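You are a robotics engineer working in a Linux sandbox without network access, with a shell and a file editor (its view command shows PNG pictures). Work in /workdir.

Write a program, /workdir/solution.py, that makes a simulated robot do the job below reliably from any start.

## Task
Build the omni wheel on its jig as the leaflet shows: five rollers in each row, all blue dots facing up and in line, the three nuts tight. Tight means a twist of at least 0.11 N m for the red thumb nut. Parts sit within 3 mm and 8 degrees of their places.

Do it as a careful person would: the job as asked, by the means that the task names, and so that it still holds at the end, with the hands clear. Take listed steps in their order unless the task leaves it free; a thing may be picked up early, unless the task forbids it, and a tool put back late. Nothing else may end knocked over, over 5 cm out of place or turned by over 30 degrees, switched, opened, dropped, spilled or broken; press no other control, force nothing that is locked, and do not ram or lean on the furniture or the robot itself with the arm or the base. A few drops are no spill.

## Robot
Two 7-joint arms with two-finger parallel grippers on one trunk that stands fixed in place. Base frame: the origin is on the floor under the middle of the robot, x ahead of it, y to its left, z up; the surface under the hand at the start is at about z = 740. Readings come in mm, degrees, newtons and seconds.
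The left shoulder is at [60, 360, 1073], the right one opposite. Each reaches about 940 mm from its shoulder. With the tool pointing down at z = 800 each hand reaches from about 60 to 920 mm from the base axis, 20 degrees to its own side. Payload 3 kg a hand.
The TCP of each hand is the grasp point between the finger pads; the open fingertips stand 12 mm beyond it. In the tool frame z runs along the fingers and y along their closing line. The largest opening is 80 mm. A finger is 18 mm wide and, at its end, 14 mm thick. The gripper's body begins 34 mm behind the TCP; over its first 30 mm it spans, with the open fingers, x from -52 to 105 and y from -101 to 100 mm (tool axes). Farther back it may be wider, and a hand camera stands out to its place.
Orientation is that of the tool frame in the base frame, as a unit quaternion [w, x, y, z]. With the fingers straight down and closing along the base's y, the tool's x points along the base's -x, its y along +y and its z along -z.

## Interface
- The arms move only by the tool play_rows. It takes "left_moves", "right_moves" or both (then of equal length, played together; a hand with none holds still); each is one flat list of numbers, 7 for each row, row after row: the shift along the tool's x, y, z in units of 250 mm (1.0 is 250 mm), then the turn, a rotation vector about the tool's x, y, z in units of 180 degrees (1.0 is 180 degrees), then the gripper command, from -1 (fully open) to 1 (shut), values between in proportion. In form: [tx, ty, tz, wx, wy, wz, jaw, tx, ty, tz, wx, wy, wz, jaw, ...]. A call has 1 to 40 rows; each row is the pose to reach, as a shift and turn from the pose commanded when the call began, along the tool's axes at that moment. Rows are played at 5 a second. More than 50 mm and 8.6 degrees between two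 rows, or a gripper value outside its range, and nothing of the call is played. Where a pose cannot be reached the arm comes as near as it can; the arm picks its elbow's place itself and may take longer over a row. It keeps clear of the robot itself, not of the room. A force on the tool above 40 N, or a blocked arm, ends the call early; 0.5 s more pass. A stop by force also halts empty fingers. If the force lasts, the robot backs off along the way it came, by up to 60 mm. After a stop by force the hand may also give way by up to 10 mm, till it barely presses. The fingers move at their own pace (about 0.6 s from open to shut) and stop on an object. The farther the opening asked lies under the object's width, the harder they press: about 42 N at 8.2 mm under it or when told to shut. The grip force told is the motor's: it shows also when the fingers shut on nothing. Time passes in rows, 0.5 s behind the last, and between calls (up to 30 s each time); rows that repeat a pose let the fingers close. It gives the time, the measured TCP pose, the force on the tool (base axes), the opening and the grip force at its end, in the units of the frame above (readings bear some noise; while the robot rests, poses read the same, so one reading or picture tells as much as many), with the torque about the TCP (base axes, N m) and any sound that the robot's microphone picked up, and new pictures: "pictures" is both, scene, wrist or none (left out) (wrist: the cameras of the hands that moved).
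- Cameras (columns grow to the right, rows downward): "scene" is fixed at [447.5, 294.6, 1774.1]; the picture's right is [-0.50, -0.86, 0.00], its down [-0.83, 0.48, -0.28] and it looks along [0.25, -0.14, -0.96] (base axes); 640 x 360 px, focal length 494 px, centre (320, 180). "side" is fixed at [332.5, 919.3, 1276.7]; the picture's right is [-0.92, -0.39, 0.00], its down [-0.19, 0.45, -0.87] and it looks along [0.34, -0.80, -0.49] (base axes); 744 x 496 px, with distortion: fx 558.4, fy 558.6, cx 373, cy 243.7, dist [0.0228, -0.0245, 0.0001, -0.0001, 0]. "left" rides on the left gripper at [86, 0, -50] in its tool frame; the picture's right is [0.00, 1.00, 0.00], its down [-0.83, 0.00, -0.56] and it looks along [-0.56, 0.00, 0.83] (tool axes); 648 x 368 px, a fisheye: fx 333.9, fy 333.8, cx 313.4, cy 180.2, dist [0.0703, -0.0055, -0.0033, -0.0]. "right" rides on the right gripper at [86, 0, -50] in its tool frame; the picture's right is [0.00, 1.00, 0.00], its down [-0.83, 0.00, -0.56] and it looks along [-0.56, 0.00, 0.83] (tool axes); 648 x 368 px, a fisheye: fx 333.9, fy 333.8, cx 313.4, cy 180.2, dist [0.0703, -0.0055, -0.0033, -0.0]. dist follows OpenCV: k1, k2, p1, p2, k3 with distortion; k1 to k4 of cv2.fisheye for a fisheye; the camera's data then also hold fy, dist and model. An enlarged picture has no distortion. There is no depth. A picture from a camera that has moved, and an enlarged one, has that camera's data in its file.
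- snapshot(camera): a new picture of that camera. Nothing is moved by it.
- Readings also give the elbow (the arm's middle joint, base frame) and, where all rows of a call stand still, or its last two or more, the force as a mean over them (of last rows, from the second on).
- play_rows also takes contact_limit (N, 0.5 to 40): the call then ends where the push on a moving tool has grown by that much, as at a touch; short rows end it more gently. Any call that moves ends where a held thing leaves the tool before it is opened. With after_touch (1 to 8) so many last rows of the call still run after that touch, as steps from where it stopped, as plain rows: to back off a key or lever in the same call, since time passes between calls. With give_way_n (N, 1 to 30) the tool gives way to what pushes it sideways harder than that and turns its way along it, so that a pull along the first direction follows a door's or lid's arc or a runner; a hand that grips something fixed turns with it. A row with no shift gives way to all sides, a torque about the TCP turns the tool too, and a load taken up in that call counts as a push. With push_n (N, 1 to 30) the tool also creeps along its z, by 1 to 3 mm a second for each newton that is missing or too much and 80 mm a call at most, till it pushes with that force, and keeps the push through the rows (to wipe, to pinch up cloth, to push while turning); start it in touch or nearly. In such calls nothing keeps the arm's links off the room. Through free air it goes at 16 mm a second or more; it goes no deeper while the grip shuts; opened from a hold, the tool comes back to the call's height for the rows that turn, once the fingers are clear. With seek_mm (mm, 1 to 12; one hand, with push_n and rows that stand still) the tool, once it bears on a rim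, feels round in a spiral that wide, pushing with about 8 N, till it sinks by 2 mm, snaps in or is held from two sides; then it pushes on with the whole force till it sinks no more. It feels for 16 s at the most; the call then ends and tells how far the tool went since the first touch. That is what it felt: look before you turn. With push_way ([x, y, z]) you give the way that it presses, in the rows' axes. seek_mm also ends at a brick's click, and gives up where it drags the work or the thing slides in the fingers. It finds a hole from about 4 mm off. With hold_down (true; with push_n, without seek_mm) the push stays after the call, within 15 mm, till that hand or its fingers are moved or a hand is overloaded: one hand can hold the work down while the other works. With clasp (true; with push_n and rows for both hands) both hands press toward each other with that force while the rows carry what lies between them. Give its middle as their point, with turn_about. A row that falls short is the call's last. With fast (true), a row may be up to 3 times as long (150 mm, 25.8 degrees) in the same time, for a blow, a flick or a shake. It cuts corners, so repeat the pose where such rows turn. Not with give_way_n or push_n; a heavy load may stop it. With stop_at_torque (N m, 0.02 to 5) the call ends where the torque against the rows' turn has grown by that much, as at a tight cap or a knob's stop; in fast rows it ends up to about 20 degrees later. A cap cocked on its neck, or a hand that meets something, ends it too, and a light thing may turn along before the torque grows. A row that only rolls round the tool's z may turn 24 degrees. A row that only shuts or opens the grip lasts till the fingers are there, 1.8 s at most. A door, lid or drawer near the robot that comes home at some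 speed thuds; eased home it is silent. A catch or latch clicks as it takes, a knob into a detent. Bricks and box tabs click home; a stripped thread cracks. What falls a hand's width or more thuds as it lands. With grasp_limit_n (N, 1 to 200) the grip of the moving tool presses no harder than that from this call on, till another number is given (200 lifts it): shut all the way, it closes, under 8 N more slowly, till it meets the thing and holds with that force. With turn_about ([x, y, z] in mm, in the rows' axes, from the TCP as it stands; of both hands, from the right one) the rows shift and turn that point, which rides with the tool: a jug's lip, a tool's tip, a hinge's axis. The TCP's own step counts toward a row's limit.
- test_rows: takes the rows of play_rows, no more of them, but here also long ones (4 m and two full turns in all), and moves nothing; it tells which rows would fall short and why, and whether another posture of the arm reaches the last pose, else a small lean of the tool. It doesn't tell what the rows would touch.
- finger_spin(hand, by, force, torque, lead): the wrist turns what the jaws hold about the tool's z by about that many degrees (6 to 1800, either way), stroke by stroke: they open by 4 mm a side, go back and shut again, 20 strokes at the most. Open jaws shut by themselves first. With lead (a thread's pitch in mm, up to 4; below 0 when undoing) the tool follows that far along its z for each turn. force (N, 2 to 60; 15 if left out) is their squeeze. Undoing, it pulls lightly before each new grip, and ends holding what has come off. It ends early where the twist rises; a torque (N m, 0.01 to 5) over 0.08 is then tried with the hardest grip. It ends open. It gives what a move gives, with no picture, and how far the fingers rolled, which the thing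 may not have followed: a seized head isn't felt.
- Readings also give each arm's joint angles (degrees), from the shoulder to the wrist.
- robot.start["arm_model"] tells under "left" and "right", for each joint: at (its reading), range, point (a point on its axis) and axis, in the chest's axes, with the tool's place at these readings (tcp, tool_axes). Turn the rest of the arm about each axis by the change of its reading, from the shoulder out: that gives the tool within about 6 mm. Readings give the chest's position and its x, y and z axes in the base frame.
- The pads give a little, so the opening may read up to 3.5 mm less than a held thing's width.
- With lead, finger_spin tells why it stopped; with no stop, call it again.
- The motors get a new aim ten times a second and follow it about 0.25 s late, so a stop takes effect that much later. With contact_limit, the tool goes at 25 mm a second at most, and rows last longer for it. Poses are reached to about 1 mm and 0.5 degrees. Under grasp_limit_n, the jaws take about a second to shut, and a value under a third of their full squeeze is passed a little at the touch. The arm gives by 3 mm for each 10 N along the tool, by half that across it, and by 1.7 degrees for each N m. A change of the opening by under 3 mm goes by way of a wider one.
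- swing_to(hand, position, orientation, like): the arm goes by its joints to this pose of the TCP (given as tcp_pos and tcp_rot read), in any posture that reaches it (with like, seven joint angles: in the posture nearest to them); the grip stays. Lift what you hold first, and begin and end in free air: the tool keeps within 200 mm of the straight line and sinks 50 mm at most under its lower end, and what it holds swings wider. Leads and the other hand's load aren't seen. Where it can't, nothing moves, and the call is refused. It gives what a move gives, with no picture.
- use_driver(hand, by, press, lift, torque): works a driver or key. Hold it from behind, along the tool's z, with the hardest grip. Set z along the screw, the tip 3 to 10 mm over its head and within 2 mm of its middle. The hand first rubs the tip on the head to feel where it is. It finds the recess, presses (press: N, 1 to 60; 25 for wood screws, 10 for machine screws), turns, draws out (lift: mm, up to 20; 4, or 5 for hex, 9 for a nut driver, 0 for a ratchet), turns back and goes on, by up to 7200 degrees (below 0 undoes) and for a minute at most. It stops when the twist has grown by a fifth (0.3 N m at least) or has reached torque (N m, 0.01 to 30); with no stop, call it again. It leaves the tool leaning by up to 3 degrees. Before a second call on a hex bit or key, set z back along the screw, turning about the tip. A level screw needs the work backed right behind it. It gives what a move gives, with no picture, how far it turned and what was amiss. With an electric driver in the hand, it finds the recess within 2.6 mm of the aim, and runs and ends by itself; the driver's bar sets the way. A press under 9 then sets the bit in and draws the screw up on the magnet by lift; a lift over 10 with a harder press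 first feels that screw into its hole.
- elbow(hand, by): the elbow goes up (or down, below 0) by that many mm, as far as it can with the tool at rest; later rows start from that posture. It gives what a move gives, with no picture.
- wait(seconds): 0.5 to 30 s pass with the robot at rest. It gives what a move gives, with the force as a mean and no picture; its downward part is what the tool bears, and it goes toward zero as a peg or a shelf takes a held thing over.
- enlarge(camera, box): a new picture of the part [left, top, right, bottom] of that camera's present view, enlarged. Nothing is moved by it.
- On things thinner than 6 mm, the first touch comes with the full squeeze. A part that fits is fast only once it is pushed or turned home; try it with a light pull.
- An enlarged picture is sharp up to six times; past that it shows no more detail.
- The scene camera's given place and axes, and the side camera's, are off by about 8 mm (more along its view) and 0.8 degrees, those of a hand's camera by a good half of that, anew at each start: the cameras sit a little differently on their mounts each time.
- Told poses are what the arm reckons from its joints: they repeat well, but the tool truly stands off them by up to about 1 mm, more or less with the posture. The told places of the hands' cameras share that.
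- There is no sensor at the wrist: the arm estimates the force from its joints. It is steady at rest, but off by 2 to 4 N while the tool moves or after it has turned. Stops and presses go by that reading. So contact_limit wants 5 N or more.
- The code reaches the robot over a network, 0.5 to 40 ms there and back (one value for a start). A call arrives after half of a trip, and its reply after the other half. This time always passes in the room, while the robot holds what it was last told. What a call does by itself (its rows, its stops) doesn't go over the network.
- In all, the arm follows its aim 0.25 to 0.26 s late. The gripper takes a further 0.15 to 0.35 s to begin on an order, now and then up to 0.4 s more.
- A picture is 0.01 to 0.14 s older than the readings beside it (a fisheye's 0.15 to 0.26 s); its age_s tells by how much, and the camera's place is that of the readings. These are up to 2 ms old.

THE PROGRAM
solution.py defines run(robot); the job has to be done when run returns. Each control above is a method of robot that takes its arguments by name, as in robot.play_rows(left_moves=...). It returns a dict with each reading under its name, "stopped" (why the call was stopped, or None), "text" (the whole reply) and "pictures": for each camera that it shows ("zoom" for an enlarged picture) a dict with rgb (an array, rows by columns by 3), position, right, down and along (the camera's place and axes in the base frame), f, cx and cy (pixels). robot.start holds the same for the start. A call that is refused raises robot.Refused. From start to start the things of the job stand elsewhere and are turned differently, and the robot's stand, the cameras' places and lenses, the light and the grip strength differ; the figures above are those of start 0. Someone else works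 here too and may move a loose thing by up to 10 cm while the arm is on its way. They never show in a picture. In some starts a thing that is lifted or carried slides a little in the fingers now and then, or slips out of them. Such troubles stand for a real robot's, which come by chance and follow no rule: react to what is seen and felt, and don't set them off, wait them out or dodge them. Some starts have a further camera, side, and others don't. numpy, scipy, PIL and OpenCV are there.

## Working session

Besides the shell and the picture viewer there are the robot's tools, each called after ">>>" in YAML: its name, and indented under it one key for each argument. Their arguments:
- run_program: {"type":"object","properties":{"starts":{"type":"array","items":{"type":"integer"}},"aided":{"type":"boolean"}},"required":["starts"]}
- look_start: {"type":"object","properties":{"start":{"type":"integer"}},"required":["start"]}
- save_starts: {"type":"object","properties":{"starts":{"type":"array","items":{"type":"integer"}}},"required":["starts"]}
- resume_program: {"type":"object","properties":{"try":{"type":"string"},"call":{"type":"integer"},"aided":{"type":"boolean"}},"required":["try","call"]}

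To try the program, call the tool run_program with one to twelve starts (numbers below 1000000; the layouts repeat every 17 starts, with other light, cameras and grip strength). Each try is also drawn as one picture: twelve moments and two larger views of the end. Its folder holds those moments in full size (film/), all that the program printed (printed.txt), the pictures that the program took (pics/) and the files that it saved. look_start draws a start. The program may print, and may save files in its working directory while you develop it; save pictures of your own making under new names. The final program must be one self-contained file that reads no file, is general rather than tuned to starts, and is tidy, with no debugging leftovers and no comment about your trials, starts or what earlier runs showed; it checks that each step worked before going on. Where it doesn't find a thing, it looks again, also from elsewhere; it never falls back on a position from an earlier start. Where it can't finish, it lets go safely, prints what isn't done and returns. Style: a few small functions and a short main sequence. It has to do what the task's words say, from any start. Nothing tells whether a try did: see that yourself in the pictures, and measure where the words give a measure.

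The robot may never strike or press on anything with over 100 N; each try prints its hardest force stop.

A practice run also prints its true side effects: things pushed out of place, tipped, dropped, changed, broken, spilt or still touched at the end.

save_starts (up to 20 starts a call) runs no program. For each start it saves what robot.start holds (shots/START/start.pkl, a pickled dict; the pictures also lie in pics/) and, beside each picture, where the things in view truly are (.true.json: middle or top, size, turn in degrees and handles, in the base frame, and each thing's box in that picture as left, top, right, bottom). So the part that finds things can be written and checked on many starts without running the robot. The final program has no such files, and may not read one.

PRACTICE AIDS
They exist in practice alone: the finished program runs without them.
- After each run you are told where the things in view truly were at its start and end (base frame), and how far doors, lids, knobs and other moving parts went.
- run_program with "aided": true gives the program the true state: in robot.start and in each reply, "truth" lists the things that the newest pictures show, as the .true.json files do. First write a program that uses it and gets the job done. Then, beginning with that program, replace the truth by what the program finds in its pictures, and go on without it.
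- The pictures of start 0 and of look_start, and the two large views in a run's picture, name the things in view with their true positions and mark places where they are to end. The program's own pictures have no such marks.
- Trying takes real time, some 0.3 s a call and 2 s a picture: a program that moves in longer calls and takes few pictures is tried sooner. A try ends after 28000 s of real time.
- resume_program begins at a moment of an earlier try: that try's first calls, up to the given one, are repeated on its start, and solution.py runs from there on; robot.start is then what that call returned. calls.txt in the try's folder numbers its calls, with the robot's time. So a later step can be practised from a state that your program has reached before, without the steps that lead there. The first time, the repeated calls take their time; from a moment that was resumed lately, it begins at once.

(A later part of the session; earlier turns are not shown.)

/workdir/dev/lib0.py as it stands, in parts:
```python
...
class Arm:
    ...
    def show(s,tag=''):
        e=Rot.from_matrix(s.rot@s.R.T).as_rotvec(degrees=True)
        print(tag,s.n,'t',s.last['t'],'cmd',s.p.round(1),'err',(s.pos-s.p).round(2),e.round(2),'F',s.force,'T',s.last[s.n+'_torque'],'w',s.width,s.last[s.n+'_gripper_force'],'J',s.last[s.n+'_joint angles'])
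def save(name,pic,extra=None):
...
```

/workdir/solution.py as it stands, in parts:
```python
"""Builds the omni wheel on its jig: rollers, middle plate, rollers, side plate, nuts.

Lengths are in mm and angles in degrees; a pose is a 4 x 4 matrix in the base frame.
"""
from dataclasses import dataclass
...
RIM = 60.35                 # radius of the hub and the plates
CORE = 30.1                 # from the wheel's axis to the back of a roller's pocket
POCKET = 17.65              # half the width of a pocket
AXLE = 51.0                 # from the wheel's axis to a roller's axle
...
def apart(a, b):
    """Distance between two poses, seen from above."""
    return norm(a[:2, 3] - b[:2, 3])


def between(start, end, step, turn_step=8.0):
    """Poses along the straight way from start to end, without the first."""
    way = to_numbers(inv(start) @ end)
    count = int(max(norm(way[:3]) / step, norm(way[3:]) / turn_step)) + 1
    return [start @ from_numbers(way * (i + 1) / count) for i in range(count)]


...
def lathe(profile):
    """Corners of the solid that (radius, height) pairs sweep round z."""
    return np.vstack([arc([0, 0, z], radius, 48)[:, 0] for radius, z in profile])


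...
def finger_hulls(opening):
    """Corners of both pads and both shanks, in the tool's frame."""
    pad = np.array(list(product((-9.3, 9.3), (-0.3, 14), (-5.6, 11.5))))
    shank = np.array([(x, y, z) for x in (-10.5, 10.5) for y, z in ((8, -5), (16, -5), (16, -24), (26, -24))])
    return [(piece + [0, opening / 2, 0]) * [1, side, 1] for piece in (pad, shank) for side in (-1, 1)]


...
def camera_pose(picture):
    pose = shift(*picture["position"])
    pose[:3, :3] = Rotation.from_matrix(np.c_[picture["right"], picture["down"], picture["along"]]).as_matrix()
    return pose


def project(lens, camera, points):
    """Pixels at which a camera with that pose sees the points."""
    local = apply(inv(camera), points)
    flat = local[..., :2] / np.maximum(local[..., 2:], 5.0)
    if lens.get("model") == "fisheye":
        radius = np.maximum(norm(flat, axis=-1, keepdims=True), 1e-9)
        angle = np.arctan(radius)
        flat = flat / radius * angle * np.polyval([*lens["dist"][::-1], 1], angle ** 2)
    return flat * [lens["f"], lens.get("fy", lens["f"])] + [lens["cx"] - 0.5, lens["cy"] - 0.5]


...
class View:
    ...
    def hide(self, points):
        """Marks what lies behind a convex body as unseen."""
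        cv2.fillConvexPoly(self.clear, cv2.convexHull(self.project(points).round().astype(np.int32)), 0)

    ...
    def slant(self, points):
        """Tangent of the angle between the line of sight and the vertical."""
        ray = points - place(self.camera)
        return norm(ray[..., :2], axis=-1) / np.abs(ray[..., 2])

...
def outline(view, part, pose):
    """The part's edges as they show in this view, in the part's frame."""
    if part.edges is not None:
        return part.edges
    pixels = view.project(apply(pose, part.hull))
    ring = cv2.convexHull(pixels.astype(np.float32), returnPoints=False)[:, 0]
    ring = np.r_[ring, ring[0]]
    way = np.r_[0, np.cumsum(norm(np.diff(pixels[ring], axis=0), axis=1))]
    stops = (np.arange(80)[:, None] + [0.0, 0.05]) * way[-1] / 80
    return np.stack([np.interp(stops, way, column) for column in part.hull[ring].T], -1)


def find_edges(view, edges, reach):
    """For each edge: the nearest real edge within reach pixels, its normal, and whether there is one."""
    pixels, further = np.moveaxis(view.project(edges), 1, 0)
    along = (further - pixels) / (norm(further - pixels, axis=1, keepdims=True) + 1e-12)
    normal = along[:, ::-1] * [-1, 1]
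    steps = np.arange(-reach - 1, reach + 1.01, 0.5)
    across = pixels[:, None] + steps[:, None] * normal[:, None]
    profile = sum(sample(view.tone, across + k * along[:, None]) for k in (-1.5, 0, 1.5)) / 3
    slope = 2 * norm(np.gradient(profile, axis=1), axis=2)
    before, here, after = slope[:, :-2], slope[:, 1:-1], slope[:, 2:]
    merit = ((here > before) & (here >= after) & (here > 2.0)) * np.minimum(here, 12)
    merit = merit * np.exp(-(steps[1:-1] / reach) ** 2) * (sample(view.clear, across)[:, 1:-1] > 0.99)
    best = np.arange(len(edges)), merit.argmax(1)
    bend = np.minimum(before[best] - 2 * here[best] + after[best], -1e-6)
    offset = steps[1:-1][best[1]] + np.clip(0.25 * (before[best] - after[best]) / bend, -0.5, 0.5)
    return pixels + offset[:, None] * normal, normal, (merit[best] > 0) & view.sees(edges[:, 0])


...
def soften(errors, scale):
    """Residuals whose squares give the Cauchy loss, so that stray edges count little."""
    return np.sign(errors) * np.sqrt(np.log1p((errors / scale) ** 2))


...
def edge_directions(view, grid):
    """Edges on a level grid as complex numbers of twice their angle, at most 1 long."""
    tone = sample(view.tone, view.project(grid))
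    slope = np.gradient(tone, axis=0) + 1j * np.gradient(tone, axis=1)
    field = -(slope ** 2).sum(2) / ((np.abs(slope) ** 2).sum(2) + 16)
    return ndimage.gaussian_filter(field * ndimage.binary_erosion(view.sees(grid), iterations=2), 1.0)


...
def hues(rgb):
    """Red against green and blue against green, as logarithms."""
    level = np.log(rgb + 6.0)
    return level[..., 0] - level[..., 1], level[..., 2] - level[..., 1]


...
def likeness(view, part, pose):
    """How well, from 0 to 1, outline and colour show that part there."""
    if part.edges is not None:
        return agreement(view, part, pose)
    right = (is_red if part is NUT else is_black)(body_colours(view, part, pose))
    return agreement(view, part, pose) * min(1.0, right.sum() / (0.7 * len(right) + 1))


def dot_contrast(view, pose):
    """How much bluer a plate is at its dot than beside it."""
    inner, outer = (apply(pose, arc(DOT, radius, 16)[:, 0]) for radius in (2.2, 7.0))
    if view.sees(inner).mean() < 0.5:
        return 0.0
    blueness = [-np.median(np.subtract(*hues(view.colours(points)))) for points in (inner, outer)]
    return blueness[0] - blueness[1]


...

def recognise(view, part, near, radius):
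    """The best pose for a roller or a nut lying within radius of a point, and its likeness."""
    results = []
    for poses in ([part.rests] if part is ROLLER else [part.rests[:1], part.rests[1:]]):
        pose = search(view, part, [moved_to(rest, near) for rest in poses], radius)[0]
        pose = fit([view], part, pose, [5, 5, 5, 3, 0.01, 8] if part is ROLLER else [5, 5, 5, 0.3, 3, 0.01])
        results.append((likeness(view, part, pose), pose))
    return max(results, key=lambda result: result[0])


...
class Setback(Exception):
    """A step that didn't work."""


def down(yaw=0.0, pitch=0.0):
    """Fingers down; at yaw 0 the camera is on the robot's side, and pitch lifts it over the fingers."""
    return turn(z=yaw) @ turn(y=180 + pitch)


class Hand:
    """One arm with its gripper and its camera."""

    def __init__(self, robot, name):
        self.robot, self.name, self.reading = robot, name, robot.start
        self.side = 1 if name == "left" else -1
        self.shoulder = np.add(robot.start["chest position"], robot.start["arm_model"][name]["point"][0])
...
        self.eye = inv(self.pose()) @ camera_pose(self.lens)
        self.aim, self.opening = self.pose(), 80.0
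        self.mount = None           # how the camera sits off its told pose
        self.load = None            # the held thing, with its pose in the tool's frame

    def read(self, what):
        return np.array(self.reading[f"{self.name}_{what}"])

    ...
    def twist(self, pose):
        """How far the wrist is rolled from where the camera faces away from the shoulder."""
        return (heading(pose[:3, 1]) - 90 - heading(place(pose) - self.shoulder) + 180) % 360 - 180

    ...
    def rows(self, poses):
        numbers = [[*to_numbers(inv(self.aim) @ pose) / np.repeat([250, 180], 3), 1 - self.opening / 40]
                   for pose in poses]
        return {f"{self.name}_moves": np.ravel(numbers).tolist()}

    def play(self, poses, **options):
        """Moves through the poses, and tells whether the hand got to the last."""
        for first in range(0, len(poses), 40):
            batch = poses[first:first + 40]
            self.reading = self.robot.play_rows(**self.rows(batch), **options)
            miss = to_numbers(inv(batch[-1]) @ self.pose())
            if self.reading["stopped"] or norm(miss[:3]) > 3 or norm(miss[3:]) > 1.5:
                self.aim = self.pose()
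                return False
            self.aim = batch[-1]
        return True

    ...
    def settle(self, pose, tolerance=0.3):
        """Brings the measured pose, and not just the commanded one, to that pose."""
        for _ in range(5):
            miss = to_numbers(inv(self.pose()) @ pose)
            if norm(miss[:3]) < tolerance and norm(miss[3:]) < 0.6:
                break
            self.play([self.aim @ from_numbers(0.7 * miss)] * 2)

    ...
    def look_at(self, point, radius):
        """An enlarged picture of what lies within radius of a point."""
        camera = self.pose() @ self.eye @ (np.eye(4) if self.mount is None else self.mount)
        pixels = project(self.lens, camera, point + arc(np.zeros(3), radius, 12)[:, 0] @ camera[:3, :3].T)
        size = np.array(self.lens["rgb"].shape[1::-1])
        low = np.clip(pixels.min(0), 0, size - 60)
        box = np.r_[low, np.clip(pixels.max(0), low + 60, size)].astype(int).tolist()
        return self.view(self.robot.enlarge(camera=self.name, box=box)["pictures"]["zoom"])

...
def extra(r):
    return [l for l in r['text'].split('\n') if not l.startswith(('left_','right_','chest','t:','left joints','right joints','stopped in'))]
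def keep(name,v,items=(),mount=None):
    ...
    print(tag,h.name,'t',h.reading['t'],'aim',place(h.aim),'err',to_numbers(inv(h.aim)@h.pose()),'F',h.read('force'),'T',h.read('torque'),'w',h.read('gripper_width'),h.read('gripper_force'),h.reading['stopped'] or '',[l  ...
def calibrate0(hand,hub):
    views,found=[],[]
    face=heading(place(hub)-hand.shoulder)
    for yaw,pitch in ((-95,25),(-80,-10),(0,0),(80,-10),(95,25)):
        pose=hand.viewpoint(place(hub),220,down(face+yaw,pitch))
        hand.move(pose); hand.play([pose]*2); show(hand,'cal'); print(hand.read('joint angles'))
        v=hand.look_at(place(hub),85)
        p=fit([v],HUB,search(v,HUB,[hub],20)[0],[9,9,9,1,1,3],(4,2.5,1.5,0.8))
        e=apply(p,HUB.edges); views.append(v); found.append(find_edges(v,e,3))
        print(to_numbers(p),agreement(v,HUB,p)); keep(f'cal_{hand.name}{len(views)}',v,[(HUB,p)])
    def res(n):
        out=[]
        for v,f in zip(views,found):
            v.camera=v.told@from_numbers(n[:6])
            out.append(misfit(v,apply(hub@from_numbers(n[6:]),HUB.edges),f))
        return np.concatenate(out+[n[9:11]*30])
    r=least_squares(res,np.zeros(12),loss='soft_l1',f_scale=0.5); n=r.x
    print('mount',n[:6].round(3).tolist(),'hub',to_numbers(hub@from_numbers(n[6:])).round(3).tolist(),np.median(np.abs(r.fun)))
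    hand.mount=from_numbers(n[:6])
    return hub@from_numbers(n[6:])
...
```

```bash
cd /workdir && cp dev/p1_vision.py dev/old_p1.py && cp dev/p2_hand.py dev/old_p2.py && cat > dev/p1_vision.py <<'E'
"""Builds the omni wheel on its jig: rollers, middle plate, rollers, side plate, nuts.

Lengths are in mm and angles in degrees; a pose is a 4 x 4 matrix in the base frame.
"""
from dataclasses import dataclass
from itertools import product

import cv2
import numpy as np
from numpy.linalg import inv, norm
from scipy import ndimage
from scipy.optimize import least_squares
from scipy.spatial.transform import Rotation

# ---------------------------------------------------------------- the kit's measures

TABLE_Z = 740.0
BOARD = 170.0, 340.0, 8.0   # half depth, half width and thickness of the board round the jig
JIG = 30.6                  # the hub's top face over the board
RIM = 60.35                 # radius of the hub and the plates
CORE = 30.1                 # from the wheel's axis to the back of a roller's pocket
POCKET = 17.65              # half the width of a pocket
AXLE = 51.0                 # from the wheel's axis to a roller's axle
AXLE_DEPTH = 2.7            # a seated axle lies this far under the plate's top face
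STUD_CIRCLE = 21.0
STUD_HEIGHT = 39.4
PITCH = 0.8


# ---------------------------------------------------------------- poses

def shift(x=0.0, y=0.0, z=0.0):
    pose = np.eye(4)
    pose[:3, 3] = x, y, z
    return pose


def turn(x=0.0, y=0.0, z=0.0):
    pose = np.eye(4)
    pose[:3, :3] = cv2.Rodrigues(np.radians([x, y, z]))[0]
    return pose


def down(yaw=0.0, pitch=0.0):
    """Fingers down; at yaw 0 the camera is on the robot's side, and pitch lifts it over the fingers."""
    return turn(z=yaw) @ turn(y=180 + pitch)


def from_numbers(numbers):
    return shift(*numbers[:3]) @ turn(*numbers[3:])


def to_numbers(pose):
    return np.r_[pose[:3, 3], Rotation.from_matrix(pose[:3, :3]).as_rotvec(degrees=True)]


def place(pose):
    return pose[:3, 3]


def apply(pose, points):
    return np.asarray(points) @ pose[:3, :3].T + pose[:3, 3]


def moved_to(pose, point):
    return shift(*(point - place(pose))) @ pose


def heading(vector):
    return np.degrees(np.arctan2(vector[1], vector[0]))


def angle_between(a, b):
    return np.degrees(np.arccos(np.clip(np.dot(a, b) / norm(a) / norm(b), -1, 1)))


def apart(a, b):
    """Distance between two poses, seen from above."""
    return norm(a[:2, 3] - b[:2, 3])


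def close(a, b, distance, angle):
    way = to_numbers(inv(a) @ b)
    return norm(way[:3]) < distance and norm(way[3:]) < angle


def between(start, end, step):
    """Poses along the straight way from start to end, without the first."""
    way = to_numbers(inv(start) @ end)
    count = int(max(norm(way[:3]) / step, norm(way[3:]) / 8.4)) + 1
    return [start @ from_numbers(way * (i + 1) / count) for i in range(count)]


# ---------------------------------------------------------------- the parts
# Edges are arrays of point pairs: a point on the edge and one just further along it.

def line(a, b, count):
    share = np.linspace(0, 1, count + 2)[1:-1, None, None] + [[0], [0.01]]
    return np.array(a) + share * np.subtract(b, a)


def arc(middle, radius, count, start=0.0, end=360.0):
    angle = np.radians(start + (end - start) * (np.arange(count)[:, None] + [0.5, 0.51]) / count)
    return middle + radius * np.stack([np.cos(angle), np.sin(angle), 0 * angle], -1)


def ring(middle, radius, count):
    return arc(middle, radius, count)[:, 0]


def lathe(profile):
    """Corners of the solid that (radius, height) pairs sweep round z."""
    return np.vstack([ring([0, 0, z], radius, 48) for radius, z in profile])


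def polar(radius, angle):
    return apply(turn(z=angle), [radius, 0, 0])


ORIGIN = np.zeros(3)
STUDS = [polar(STUD_CIRCLE, angle) for angle in (0, 120, 240)]
DOT = polar(21.55, 60)


@dataclass(eq=False)
class Grip:
    pose: np.ndarray            # of the tool, in the part's frame
    width: float
    true: bool = True           # whether the part can be fitted from this grip


@dataclass(eq=False)
class Part:
    name: str
    hull: np.ndarray            # corners of its convex hull
    rests: list                 # for each side that it can lie on, its attitudes there
    slack: list                 # how freely it may shift along and turn round its axes, for a fit
    twins: list                 # turns that leave it looking the same
    grips: list
    edges: np.ndarray = None    # of a plate's top face; round parts are known by their silhouette
    first_pocket: float = 0.0
    thickness: float = 0.0


@dataclass(eq=False)
class Thing:
    part: Part
    pose: np.ndarray


def plate_edges(first_pocket, slots, holes):
    pocket = [line([CORE, -POCKET, 0], [CORE, POCKET, 0], 12), arc(ORIGIN, RIM, 14, 18, 54)]
    for side in (-1, 1):
        wall, end, near, far = side * POCKET, side * 24.75, AXLE - 2.25, AXLE + 2.25
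        pocket.append(line([CORE, wall, 0], [near if slots else 58, wall, 0], 8))
        if slots:
            pocket += [line([near, wall, 0], [near, end, 0], 3), line([far, wall, 0], [far, end, 0], 3),
                       line([near, end, 0], [far, end, 0], 2)]
    edges = [apply(turn(z=first_pocket + 72 * i), np.vstack(pocket)) for i in range(5)]
    return np.vstack(edges + [arc(middle, radius, int(8 + 2 * radius)) for middle, radius in holes + [(DOT, 4.42)]])


def plate(name, thickness, first_pocket, slots, holes):
    """A plate's frame is on its top face, with x through a stud. It is held in the corners of two pockets."""
    grips = [Grip(turn(z=first_pocket + 72 * i) @ shift(16.8, 0, max(3, 13.8 - thickness)) @ down(yaw), 56)
             for i, yaw in product(range(5), (0, 180))]
    return Part(name, lathe([(RIM, 0), (RIM, -thickness), (40, -thickness), (20, -thickness)]),
                [[turn(z=angle) for angle in range(0, 72, 4)]], [9, 9, 15, 5, 5, 5], [np.eye(4)], grips,
                plate_edges(first_pocket, slots, holes), first_pocket, thickness)


def roller():
    """A roller's axle is its y axis. It is held by its end faces, over the pins, or else across the barrel."""
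    barrel = lathe([(11.4 - s * s / 123, s) for s in np.linspace(-17.05, 17.05, 13)])
    twins = [turn(z=flip) @ turn(y=roll) for flip, roll in product((0, 180), range(-40, 41, 10))]
    across = [Grip(down(90, pitch) @ shift(z=-7), 21.5, False) for pitch in range(-20, 41, 10)]
    return Part("roller", apply(turn(x=90), barrel), [[turn(z=angle) for angle in range(0, 180, 10)]],
                [8, 8, 8, 8, 0.01, 8], twins, [Grip(down() @ shift(z=-15.8), 33)] + across)


def nut():
    """A nut's axis is its z axis. Slanted grips reach under things, the steepest stand a lying nut up."""
    rests = [[np.eye(4)], [turn(z=angle) @ turn(y=90) for angle in range(0, 180, 15)]]
    twins = [turn(y=flip) @ turn(z=angle) for flip, angle in product((0, 180), range(0, 360, 15))]
    slanted = [Grip(down(0, pitch) @ shift(aside, 0, -8.5 - abs(pitch) / 8), 13, False)
               for pitch, aside in product((-20, -10, 15, 25), (0, -5, 5))]
    steep = [Grip(down(0, pitch) @ shift(z=-10.5), 13, False) for pitch in (70, -56)]
    return Part("nut", lathe([(6.55, -5.6), (7.3, -4.85), (7.3, 4.85), (6.55, 5.6)]), rests,
                [8, 8, 8, 4, 4, 0.01], twins, [Grip(down() @ shift(z=-8.5), 13)] + slanted + steep)


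BORES = [(ORIGIN, 11.9)] + [(stud, 2.75) for stud in STUDS]
HUB = plate("hub", 14.7, 0, True, [(polar(9, 90), 2.25), (polar(9, -90), 2.25)])
MIDDLE = plate("middle plate", 23.5, 36, True, BORES)
SIDE = plate("side plate", 9.0, 36, False, BORES)
PLATES = HUB, MIDDLE, SIDE
ROLLER, NUT = roller(), nut()


def size(part):
    return norm(part.hull, axis=1).max()


def corners(thing):
    return apply(thing.pose, thing.part.hull)


# ---------------------------------------------------------------- seeing

def camera_pose(picture):
    pose = shift(*picture["position"])
    pose[:3, :3] = Rotation.from_matrix(np.c_[picture["right"], picture["down"], picture["along"]]).as_matrix()
    return pose


def project(lens, camera, points):
    """Pixels at which a camera with that pose sees the points."""
    local = apply(inv(camera), points)
    flat = local[..., :2] / np.maximum(local[..., 2:], 5.0)
    if lens.get("model") == "fisheye":
        radius = np.maximum(norm(flat, axis=-1, keepdims=True), 1e-9)
        angle = np.arctan(radius)
        flat = flat / radius * angle * np.polyval([*lens["dist"][::-1], 1], angle ** 2)
    return flat * [lens["f"], lens.get("fy", lens["f"])] + [lens["cx"] - 0.5, lens["cy"] - 0.5]


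def sample(image, pixels):
    grid = np.clip(pixels, -9, 9999).astype(np.float32).reshape(len(pixels), -1, 2)
    return cv2.remap(image, grid, None, cv2.INTER_LINEAR).reshape(pixels.shape[:-1] + image.shape[2:])


class View:
    """A hand camera's picture, with the camera's pose."""

    def __init__(self, picture, camera):
        self.picture, self.camera = picture, camera
        self.rgb = cv2.GaussianBlur(picture["rgb"].astype(np.float32), (0, 0), 1.0)
        self.tone = 16 * np.sqrt(self.rgb)
        self.clear = np.pad(np.ones(np.subtract(self.rgb.shape[:2], 6), np.float32), 3)

    def project(self, points):
        return project(self.picture, self.camera, points)

    def behind(self, bodies):
        """The same view, without what these convex bodies hide."""
        view = View(self.picture, self.camera)
        view.clear = self.clear.copy()
        for points in bodies:
            cv2.fillConvexPoly(view.clear, cv2.convexHull(self.project(points).round().astype(np.int32)), 0)
        return view

    def sees(self, points):
        return sample(self.clear, self.project(points)) > 0.99

    def colours(self, points):
        return sample(self.rgb, self.project(points))

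    def slant(self, points):
        """Tangent of the angle between the line of sight and the vertical."""
        ray = points - place(self.camera)
        return norm(ray[..., :2], axis=-1) / np.abs(ray[..., 2])

    def pixel_size(self, point):
        return norm(point - place(self.camera)) / self.picture["f"]

    def at_height(self, points, z):
        """Where the lines of sight through the points reach that height."""
        eye = place(self.camera)
        return eye + (points - eye) * (z - eye[2]) / (points[..., 2:] - eye[2])

    def middle(self, z):
        return self.at_height(apply(self.camera, [0, 0, 100]), z)


def level_grid(middle, half, step):
    offsets = np.arange(-round(half / step), round(half / step) + 1) * step
    return middle + np.stack(np.meshgrid(offsets, offsets, [0.0], indexing="ij"), -1)[:, :, 0]


def outline(view, part, pose):
    """The part's edges as they show in this view, in the part's frame."""
    if part in PLATES:
        return part.edges
    pixels = view.project(apply(pose, part.hull))
    order = cv2.convexHull(pixels.astype(np.float32), returnPoints=False)[:, 0]
    order = np.r_[order, order[0]]
    way = np.r_[0, np.cumsum(norm(np.diff(pixels[order], axis=0), axis=1))]
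    stops = (np.arange(80)[:, None] + [0.0, 0.05]) * way[-1] / 80
    return np.stack([np.interp(stops, way, column) for column in part.hull[order].T], -1)


def find_edges(view, edges, reach):
    """For each edge: the nearest real edge within reach pixels, its normal, and whether there is one."""
    pixels, further = np.moveaxis(view.project(edges), 1, 0)
    along = (further - pixels) / (norm(further - pixels, axis=1, keepdims=True) + 1e-12)
    normal = along[:, ::-1] * [-1, 1]
    steps = np.arange(-reach - 1, reach + 1.01, 0.5)
    across = pixels[:, None] + steps[:, None] * normal[:, None]
    profile = sum(sample(view.tone, across + k * along[:, None]) for k in (-1.5, 0, 1.5)) / 3
    slope = 2 * norm(np.gradient(profile, axis=1), axis=2)
    before, here, after = slope[:, :-2], slope[:, 1:-1], slope[:, 2:]
    merit = ((here > before) & (here >= after) & (here > 2.0)) * np.minimum(here, 12)
    merit = merit * np.exp(-(steps[1:-1] / reach) ** 2) * (sample(view.clear, across)[:, 1:-1] > 0.99)
    best = np.arange(len(edges)), merit.argmax(1)
    bend = np.minimum(before[best] - 2 * here[best] + after[best], -1e-6)
    offset = steps[1:-1][best[1]] + np.clip(0.25 * (before[best] - after[best]) / bend, -0.5, 0.5)
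    return pixels + offset[:, None] * normal, normal, (merit[best] > 0) & view.sees(edges[:, 0])


def misfit(view, edges, found):
    pixels, normal, valid = found
    return ((view.project(edges[:, 0]) - pixels) * normal).sum(1)[valid]


def agreement(view, edges):
    """The share of the edges in sight that lie on an edge of the picture."""
    tolerance = max(0.9, 0.25 / view.pixel_size(edges.mean((0, 1))))
    hits = np.abs(misfit(view, edges, find_edges(view, edges, 3 * tolerance))) < tolerance
    return hits.sum() / max(view.sees(edges[:, 0]).sum(), 0.25 * len(edges))


def soften(errors, scale):
    """Residuals whose squares give the Cauchy loss, so that stray edges count little."""
    return np.sign(errors) * np.sqrt(np.log1p((errors / scale) ** 2))


def fit(view, part, pose, slack, reaches=(3.0, 2.0, 1.2, 0.7, 0.5)):
    """Moves the pose, within about slack along and round its own axes, till its outline fits the view."""
    change = np.zeros(6)
    for reach in reaches:
        now = pose @ from_numbers(change)
        edges, pixels = outline(view, part, now), max(2.0, reach / view.pixel_size(place(now)))
        found = find_edges(view, apply(now, edges), pixels)

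        def residuals(numbers):
            errors = misfit(view, apply(pose @ from_numbers(numbers), edges), found)
            return np.r_[soften(errors, pixels / 4), numbers / slack]

        change = least_squares(residuals, change, max_nfev=12).x
    return pose @ from_numbers(change)


def edge_directions(view, grid):
    """Edges on a level grid as complex numbers of twice their angle, at most 1 long."""
    tone = sample(view.tone, view.project(grid))
    slope = np.gradient(tone, axis=0) + 1j * np.gradient(tone, axis=1)
    field = -(slope ** 2).sum(2) / ((np.abs(slope) ** 2).sum(2) + 16)
    return ndimage.gaussian_filter(field * ndimage.binary_erosion(view.sees(grid), iterations=2), 1.0)


def search(view, part, attitudes, middle, radius, count=1):
    """Slides the part level by up to radius round middle; gives the best matches, each at a place of its own."""
    step = max(size(part) / 50, radius / 110, view.pixel_size(middle))
    pad = round(2 * size(part) / step)
    grid = level_grid(middle, radius + pad * step, step)
    field, scores = edge_directions(view, grid), []
    span = len(field) - 2 * pad
    for attitude in attitudes:
        pose = moved_to(attitude, middle)
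        flat = (view.at_height(apply(pose, outline(view, part, pose)), middle[2]) - middle)[..., :2] / step
        weights = np.exp(-2j * np.angle((flat[:, 1] - flat[:, 0]) @ [1, 1j])).astype(np.complex64)
        cells = np.clip(flat[:, 0].round().astype(int) + pad, 0, 2 * pad)
        scores.append(sum(weight * field[i:i + span, j:j + span] for (i, j), weight in zip(cells, weights)).real)
    best, which = np.max(scores, 0), np.argmax(scores, 0)
    peaks = np.argwhere(best == ndimage.maximum_filter(best, pad))
    peaks = peaks[np.argsort(-best[tuple(peaks.T)])[:count]]
    return [moved_to(attitudes[which[i, j]], grid[i + pad, j + pad]) for i, j in peaks]


def hues(rgb):
    """Red against green and blue against green, as logarithms."""
    level = np.log(rgb + 6.0)
    return level[..., 0] - level[..., 1], level[..., 2] - level[..., 1]


def is_red(rgb):
    red, blue = hues(rgb)
    return (red > 0.3) & (red + blue > 0.33) & (red + 3 * blue > 0)


def is_orange(rgb):
    red, blue = hues(rgb)
    return (red > 0.33) & (blue < -0.22)


def is_black(rgb):
    red, blue = hues(rgb)
    return (np.abs(red) < 0.22) & (np.abs(blue - red) < 0.36) & (rgb.max(-1) < 125)


def likeness(view, part, pose):
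    """How well, from 0 to 1, outline and colour show that part there."""
    edges = outline(view, part, pose)
    merit = agreement(view, apply(pose, edges))
    if part in PLATES:
        return merit
    inside = apply(pose, 0.7 * edges[:, 0])
    right = (is_red if part is NUT else is_black)(view.colours(inside))[view.sees(inside)]
    return merit * min(1.0, right.sum() / (0.7 * len(right) + 1))


def dot_contrast(view, pose):
    """How much bluer a plate is at its dot than beside it."""
    inner, outer = (apply(pose, ring(DOT, radius, 16)) for radius in (2.2, 7.0))
    if view.sees(inner).mean() < 0.5:
        return 0.0
    blueness = [-np.median(np.subtract(*hues(view.colours(points)))) for points in (inner, outer)]
    return blueness[0] - blueness[1]


def identify_plate(view, found):
    """Tells which plate has the outline that was found, and turns it by its blue dot."""
    orange = is_orange(view.colours(apply(found.pose, ring(ORIGIN, 27, 32)))).mean() > 0.5
    part = MIDDLE if orange else SIDE if agreement(view, apply(found.pose, arc(*BORES[0], 32))) > 0.55 else HUB
    turns = [found.pose @ turn(z=found.part.first_pocket - part.first_pocket + 72 * i) for i in range(5)]
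    pose = max(turns, key=lambda turned: dot_contrast(view, turned))
    return Thing(part, pose) if dot_contrast(view, pose) > 0.1 else None


def recognise(view, part, near, radius):
    """The thing of that shape lying within radius of a point, if there is one."""
    best, best_pose = 0.0, None
    for rise in (0, 0.04, -0.04, 0.08):
        middle = near + rise * (place(view.camera) - near)
        for attitudes in part.rests:
            pose = fit(view, part, search(view, part, attitudes, middle, radius)[0], part.slack,
                       np.geomspace(1 + size(part) / 12, 0.5, 5))
            merit = likeness(view, part, pose)
            if merit > best:
                best, best_pose = merit, pose
        if best > 0.85:
            break
    if best < 0.62:
        return None
    return identify_plate(view, Thing(part, best_pose)) if part in PLATES else Thing(part, best_pose)


def candidates(view, part, floor):
    """Places in a wide view where such a part seems to lie on a floor of that height."""
    if part in PLATES:
        poses = [fit(view, part, pose, part.slack, (6, 4, 2)) for rise in (30, 8)
                 for pose in search(view, part, part.rests[0], view.middle(floor + rise), 220, 3)]
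        return [place(pose) for pose in poses
                if likeness(view, part, pose) > 0.45 and view.sees(apply(pose, part.edges[:, 0])).mean() > 0.6]
    grid = level_grid(view.middle(floor + 7), 330, 1.5)
    rgb, seen = view.colours(grid), view.sees(grid) & (view.slant(grid) < 1.2)
    if part is NUT:
        mask, width = is_red(rgb), 9
    else:
        light = rgb.max(-1)
        mask, width = (light < 0.68 * ndimage.grey_closing(light, 31)) & is_black(rgb), 13
    share = ndimage.gaussian_filter(1.0 * (mask & seen), width / 3)
    whole = ndimage.minimum_filter(seen, 2 * width)
    return list(grid[(share == ndimage.maximum_filter(share, 2 * width)) & (share > 0.3) & whole])
E
cat > dev/p2_hand.py <<'E'


# ---------------------------------------------------------------- the hands

class Setback(Exception):
    """A step that didn't work."""


def finger_hulls(opening):
    """Corners of both pads and both shanks, in the tool's frame."""
    pad = np.array(list(product((-9.5, 9.5), (-0.5, 15), (-5.6, 11.8))))
    shank = np.array([(x, y, z) for x in (-10.5, 10.5) for y, z in ((8, -5), (17, -5), (16, -24), (27, -24))])
    return [(piece + [0, opening / 2, 0]) * [1, side, 1] for piece in (pad, shank) for side in (-1, 1)]


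FINGER = np.array([(x, y, z) for z, thickness in ((12, 14), (8, 15), (3, 16), (-4, 17), (-14, 22), (-24, 27))
                   for x, y in product(np.linspace(-9.5, 9.5, 5), np.linspace(0, thickness, 4))])
BODY = np.array([*product(range(-32, 33, 16), range(-104, 105, 13), [-32]),
                 *product((-54, -43), range(-104, 105, 13), [-40]),
                 *product(range(47, 108, 12), (-20, 0, 20), [-36]),
                 *product((-58, 58), (-104, 104), [-120])])


def gripper_points(opening):
    """Points all over the fingers and the underside of the gripper and its camera, in the tool's frame."""
    finger = FINGER + [0, opening / 2, 0]
    return np.vstack([finger, finger * [1, -1, 1], BODY])


class Hand:
    """One arm with its gripper and its camera."""

    def __init__(self, robot, name):
        self.robot, self.name, self.reading = robot, name, robot.start
        self.side = 1 if name == "left" else -1
        self.shoulder = np.add(robot.start["chest position"], robot.start["arm_model"][name]["point"][0])
        self.home = moved_to(down(), self.shoulder + [290, 60 * self.side, -60])
        self.offset = np.eye(4)     # from the arm's own reckoning to the frame that both arms share
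        self.mount = np.eye(4)      # how the camera sits off its told pose
        self.lens = robot.start["pictures"][name]
        self.eye = inv(self.pose()) @ camera_pose(self.lens)
        self.aim, self.opening = self.pose(), self.width()
        self.grip = None
        self.load = None            # the held thing, with its pose in the tool's frame

    def pose(self):
        pose = shift(*self.reading[f"{self.name}_tcp_pos"])
        pose[:3, :3] = Rotation.from_quat(np.roll(self.reading[f"{self.name}_tcp_rot"], -1)).as_matrix()
        return self.offset @ pose

    def width(self):
        return float(np.clip(self.reading[f"{self.name}_gripper_width"], 0, 80))

    def holds(self):
        return self.load is not None and abs(self.width() - self.grip.width) < 3

    def bearing(self, point):
        return heading(point - self.shoulder)

    def twist(self, pose):
        """How far the wrist is rolled from where the camera faces away from the shoulder."""
        return (heading(pose[:3, 1]) - 90 - self.bearing(place(pose)) + 180) % 360 - 180

    def posture(self, pose):
        """Distance from the shoulder to the wrist, and the angle between the forearm and the tool."""
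        x, y, z = (self.shoulder - place(pose)) @ pose[:3, :3]
        across, along = np.hypot(x, y) - 88, -z - 207
        stretch = np.hypot(across, along)
        forearm = np.arccos(min(1, (stretch ** 2 + 393 ** 2 - 327 ** 2) / (2 * 393 * stretch)))
        return stretch, np.degrees(np.arctan2(across, along) - forearm) - 12

    def effort(self, pose):
        """How awkward a pose is for this arm; infinite where it can't take it."""
        lean, twist = angle_between(pose[:3, 2], [0, 0, -1]), self.side * self.twist(pose)
        stretch, bend = self.posture(pose)
        if lean > 42 or stretch > 712 or bend < -18 or not -100 < twist < 170:
            return np.inf
        return lean / 8 + abs(twist) / 100 + stretch / 200 + max(0, stretch - 690, 10 - bend) / 10

    def within_reach(self, pose, limit=700):
        """The pose, drawn toward the shoulder as far as it needs to be."""
        excess = max(0, self.posture(pose)[0] - limit)
        return shift(*polar(-excess, self.bearing(place(pose)))) @ pose

    def viewpoint(self, point, distance, twist=0, pitch=15):
        """A pose from which the camera looks at the point."""
        attitude = down(self.bearing(point) + twist, pitch)
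        return self.within_reach(shift(*point) @ attitude @ shift(*-apply(self.eye, [0, 0, distance])))

    def play(self, poses, **options):
        """Moves through the poses, and tells whether the hand got to the last."""
        for first in range(0, len(poses), 40):
            batch = poses[first:first + 40]
            rows = [[*to_numbers(inv(self.aim) @ pose) / np.repeat([250, 180], 3), 1 - self.opening / 40]
                    for pose in batch]
            self.reading = self.robot.play_rows(**{f"{self.name}_moves": np.ravel(rows).tolist()}, **options)
            if self.reading["stopped"] or not close(batch[-1], self.pose(), 4, 2):
                self.aim = self.pose()
                return False
            self.aim = batch[-1]
        return True

    def move(self, pose, step=30.0, **options):
        return self.play(between(self.aim, pose, step) + [pose], **options)

    def set_fingers(self, opening, **options):
        self.opening = opening
        self.play([self.aim] * 3, **options)

    def settle(self, pose, tolerance):
        """Brings the measured pose, and not just the commanded one, to that pose."""
        for _ in range(5):
            if close(self.pose(), pose, tolerance, 2 * tolerance):
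                break
            self.move(self.aim @ from_numbers(0.7 * to_numbers(inv(self.pose()) @ pose)))

    def view(self, picture):
        view = View(picture, self.offset @ camera_pose(picture) @ self.mount)
        return view.behind(apply(self.pose(), hull) for hull in finger_hulls(self.width()))

    def look_round(self):
        return self.view(self.robot.snapshot(camera=self.name)["pictures"][self.name])

    def look_at(self, point, radius):
        """An enlarged picture of what lies within radius of a point."""
        camera = self.pose() @ self.eye @ self.mount
        pixels = project(self.lens, camera, apply(moved_to(camera, point), ring(ORIGIN, radius, 12)))
        limit = np.array(self.lens["rgb"].shape[1::-1])
        low = np.clip(pixels.min(0), 0, limit - 60)
        box = np.r_[low, np.clip(pixels.max(0), low + 60, limit)].astype(int).tolist()
        return self.view(self.robot.enlarge(camera=self.name, box=box)["pictures"]["zoom"])


def find_hub(hands):
    """The hub's rough pose, and the hand that now stands over it."""
    for (x, y), hand in product(((690, 20), (690, 280), (500, 100), (500, 350)), hands):
        point = np.array([x, y * hand.side, TABLE_Z])
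        hand.move(hand.viewpoint(point, 340, -hand.bearing(point)), 45)
        for near in candidates(hand.look_round(), SIDE, TABLE_Z):
            thing = recognise(hand.look_at(near, 85), SIDE, near, 12)
            if thing and thing.part is HUB:
                return hand, thing.pose
        hand.move(hand.home, 45)
    raise Setback("the hub isn't to be seen")


def calibrate(hand, hub):
    """Learns from the hub, seen from many sides, how the camera sits; gives the hub's pose as this arm has it."""
    hub = shift(*hub[:2, 3], TABLE_Z + BOARD[2] + JIG) @ turn(z=heading(hub[:3, 0]))
    sights = []
    for twist, pitch, aside in ((-95, 25, 0), (-70, -10, -70), (0, 0, -80), (0, 0, 80), (70, -10, 70), (95, 25, 0)):
        pose = hand.viewpoint(place(hub), 220, -hand.side * twist, pitch) @ shift(y=-hand.side * aside)
        hand.play(between(hand.aim, pose, 45) + [pose] * 4)
        view = hand.look_at(place(hub), 90)
        thing = recognise(view, HUB, place(hub), 25)
        if thing and close(thing.pose, hub, 30, 10):
            sights.append((view, view.camera, find_edges(view, apply(thing.pose, HUB.edges), 3)))
    if len(sights) < 4:
        raise Setback("the hub isn't seen well enough")

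    def residuals(numbers):
        errors = [30 * numbers[9:11]]
        for view, told, found in sights:
            view.camera = told @ from_numbers(numbers[:6])
            errors.append(misfit(view, apply(hub @ from_numbers(numbers[6:]), HUB.edges), found))
        return np.concatenate(errors)

    numbers = least_squares(residuals, np.zeros(12), loss="soft_l1").x
    hand.mount = from_numbers(numbers[:6])
    return hub @ shift(*numbers[6:9]) @ turn(z=numbers[11])
E
cat > dev/p3_plan.py <<'E'


# ---------------------------------------------------------------- planning

@dataclass(eq=False)
class Seat:
    part: Part
    pose: np.ndarray            # in the hub's frame
    hover: float                # the part is lined up this far over its seat,
    drop: float                 # and lowered to this height
    filled: bool = False


def wheel_steps():
    """The leaflet's steps, each with the seats that it fills."""
    def row(z, first):
        return [Seat(ROLLER, turn(z=first + 72 * i) @ shift(AXLE, 0, z - AXLE_DEPTH), 19, 0.8) for i in range(5)]

    top = MIDDLE.thickness + SIDE.thickness
    return {"lower rollers": row(0, HUB.first_pocket),
            "middle plate": [Seat(MIDDLE, shift(z=MIDDLE.thickness), STUD_HEIGHT + 7, 0.8)],
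            "upper rollers": row(MIDDLE.thickness, MIDDLE.first_pocket),
            "side plate": [Seat(SIDE, shift(z=top), STUD_HEIGHT - MIDDLE.thickness + 7, 7.2)],
            "nuts": [Seat(NUT, shift(*stud) @ shift(z=top + 5.55), 14, 3) for stud in STUDS]}


def cylinder(points, radius, bottom, top):
    """Distance of the points from an upright cylinder; below 0 inside it."""
    return np.max([norm(points[:, :2], axis=1) - radius, bottom - points[:, 2], points[:, 2] - top], 0)


def distance(thing, points):
    part, local = thing.part, apply(inv(thing.pose), points)
    if part is ROLLER:
        return np.minimum(cylinder(local[:, [0, 2, 1]], 11.2, -17, 17), cylinder(local[:, [0, 2, 1]], 2, -24, 24))
    if part is NUT:
        return cylinder(local, 7.3, -5.6, 5.6)
    radius, angle = norm(local[:, :2], axis=1), np.radians((heading(local.T) - part.first_pocket + 36) % 72 - 36)
    depth = part.thickness / 2 if part is MIDDLE else np.inf
    in_pocket = np.min([radius * np.cos(angle) - CORE, POCKET - radius * np.abs(np.sin(angle)), local[:, 2] + depth], 0)
    return np.maximum(cylinder(local, RIM, -part.thickness, 0), in_pocket)


class Bench:
    """The hands, and what is known of the things on the table."""

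    def __init__(self, hands, hub, seats):
        self.hands, self.hub, self.seats = hands, hub, seats
        self.board = shift(*hub[:2, 3], TABLE_Z) @ turn(z=(heading(hub[:3, 0]) + 90) % 180 - 90)
        self.posts = [(place(hub), 41, -HUB.thickness), (place(hub), STUD_CIRCLE + 3, STUD_HEIGHT)]
        self.loose = []
        self.failed = []            # tool poses at which something was in the way

    def wheel(self):
        return [Thing(HUB, self.hub)] + [Thing(seat.part, self.hub @ seat.pose) for seat in self.seats if seat.filled]

    def missing(self, part):
        """How many such parts are still needed and not found."""
        needed = sum(seat.part is part and not seat.filled for seat in self.seats)
        return max(0, needed - sum(thing.part is part for thing in self.loose))

    def over_floor(self, points):
        """Least distance of the points from the table and the board."""
        x, y, z = apply(inv(self.board), points).T
        return np.minimum(z, np.max([abs(x) - BOARD[0] - 1, abs(y) - BOARD[1] - 1, z - BOARD[2]], 0)).min()

    def room(self, points, but=None):
        """Least distance of the points from the things, the posts and the leaflet that leans behind the board."""
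        x, y, z = apply(inv(self.board), points).T
        gaps = [np.maximum(0.84 * (BOARD[0] + 10 - x) + 0.54 * z, abs(y) - 260)]
        gaps += [cylinder(points - point, radius, -np.inf, top) for point, radius, top in self.posts]
        low, high = points.min(0), points.max(0)
        gaps += [distance(thing, points) for thing in self.loose + self.wheel() if thing is not but
                 and norm(place(thing.pose) - np.clip(place(thing.pose), low, high)) < size(thing.part) + 60]
        return np.min(gaps)

    def risk(self, tool, opening, thing=None):
        """A cost for coming close to other things on the last stretch to that pose."""
        points = np.vstack([apply(tool @ shift(z=-back), gripper_points(opening)) for back in (0, 25)])
        gap = self.room(points, thing)
        if gap < 0.5 or self.over_floor(points) < 0.2:
            return np.inf
        return max(0, 24 / gap - 3) + 12 * sum(close(tool, pose, 8, 12) for pose in self.failed)


def cheapest(options, surcharge):
    """The (cost, ...) option that costs least with its surcharge, which is worked out only where it matters."""
    least, best = np.inf, None
    for cost, *option in sorted(options, key=lambda option: option[0]):
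        if cost >= least:
            break
        cost += surcharge(*option)
        if cost < least:
            least, best = cost, option
    return best


def turning(hand, pose):
    return abs(hand.twist(pose) - hand.twist(hand.aim)) / 100


def ways_to_fit(bench, hand, grip, seats):
    """(cost, seat, twin) for each way in which this hand can fit a part from that grip, fingers straight down."""
    ways = []
    for seat in seats if grip.true else []:
        tools = [(twin, bench.hub @ seat.pose @ twin @ grip.pose) for twin in seat.part.twins if twin[2, 2] > 0.999]
        shared = all(other.posture(tools[0][1])[0] < 700 for other in bench.hands)
        ways += [(hand.effort(tool) + 4 * shared, seat, twin) for twin, tool in tools]
    return [way for way in ways if way[0] < np.inf]


def way_to_pick(bench, thing, seats):
    """The best hand, grip and tool pose for a thing; best of all is one that leads straight to a seat."""
    options = []
    for hand, grip in product(bench.hands, thing.part.grips):
        onward = min([way[0] for way in ways_to_fit(bench, hand, grip, seats)], default=30 - grip.true)
        for twin in thing.part.twins:
            tool = thing.pose @ twin @ grip.pose
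            if tool[2, 2] < -0.7:
                cost = max(hand.effort(tool), hand.effort(tool @ shift(z=-55))) + turning(hand, tool)
                options.append((onward + cost, hand, grip, tool))
    return cheapest(options, lambda hand, grip, tool: bench.risk(tool, grip.width + 11, thing))


def way_to_put_down(bench, hand):
    """A tool pose that lays the held thing on the bare table before the board, with room round it for both hands."""
    part, grip = hand.load.part, hand.grip.pose
    pitch = np.degrees(np.arcsin(grip[2, 0]))
    options = []
    for x, y, twist in product((40, 70, 100, 130), range(-200, 201, 25), range(-90, 91, 45)):
        spot = np.array([bench.board[0, 3] - BOARD[0] - size(part) - x, y, TABLE_Z])
        tool = moved_to(down(hand.bearing(spot) + twist, np.clip(pitch, -21, 40)) @ inv(grip), spot) @ grip
        tool = shift(z=TABLE_Z + 0.6 - apply(tool @ inv(grip), part.hull)[:, 2].min()) @ tool
        later = max(other.effort(shift(*spot) @ down(other.bearing(spot))) for other in bench.hands)
        options.append((hand.effort(tool) + turning(hand, tool) + later + x / 50, tool))

    def crowding(tool):
        gap = bench.room(apply(tool @ inv(grip), part.hull))
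        return bench.risk(tool, hand.grip.width + 11) + (max(0, 50 - gap) / 3 if gap > 8 else np.inf)

    return cheapest(options, crowding)


def route(bench, hand, goal, step):
    """Poses from the hand to the goal: low, clear of everything, and with a small load round the wheel."""
    start, load = hand.aim, hand.load
    track = np.linspace(place(start), place(goal), 400) - place(bench.hub)
    if load and load.part not in PLATES and apart(start, goal) > 25:
        track[1:-1, :2] *= np.maximum(1, 85 / norm(track[1:-1, :2], axis=1, keepdims=True))
    way = np.r_[0, np.cumsum(norm(np.diff(track, axis=0), axis=1))]
    twists = [hand.twist(pose) for pose in (start, goal)]
    leans = [to_numbers(inv(down(heading(pose[:3, 1]) - 90)) @ pose)[3:] for pose in (start, goal)]
    swing = twists[1] - twists[0] + hand.bearing(place(goal)) - hand.bearing(place(start))
    count = 2 + int(max(1.1 * way[-1] / step, np.hypot(swing, norm(leans[1] - leans[0])) / 7.5))
    points = np.vstack([gripper_points(max(hand.opening, hand.width()))] + ([corners(load)[::3]] if load else []))
    poses, heights = [], []
    for share in np.linspace(0, 1, count):
        point = place(bench.hub) + [np.interp(share * way[-1], way, column) for column in track.T]
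        lean = leans[0] + share * (leans[1] - leans[0])
        pose = hand.within_reach(shift(*point) @ down(heading(start[:3, 1]) - 90 + share * swing) @ turn(*lean), 712)
        poses.append(pose)
        while bench.room(apply(pose, points)) < 11 or bench.over_floor(apply(pose, points)) < 32:
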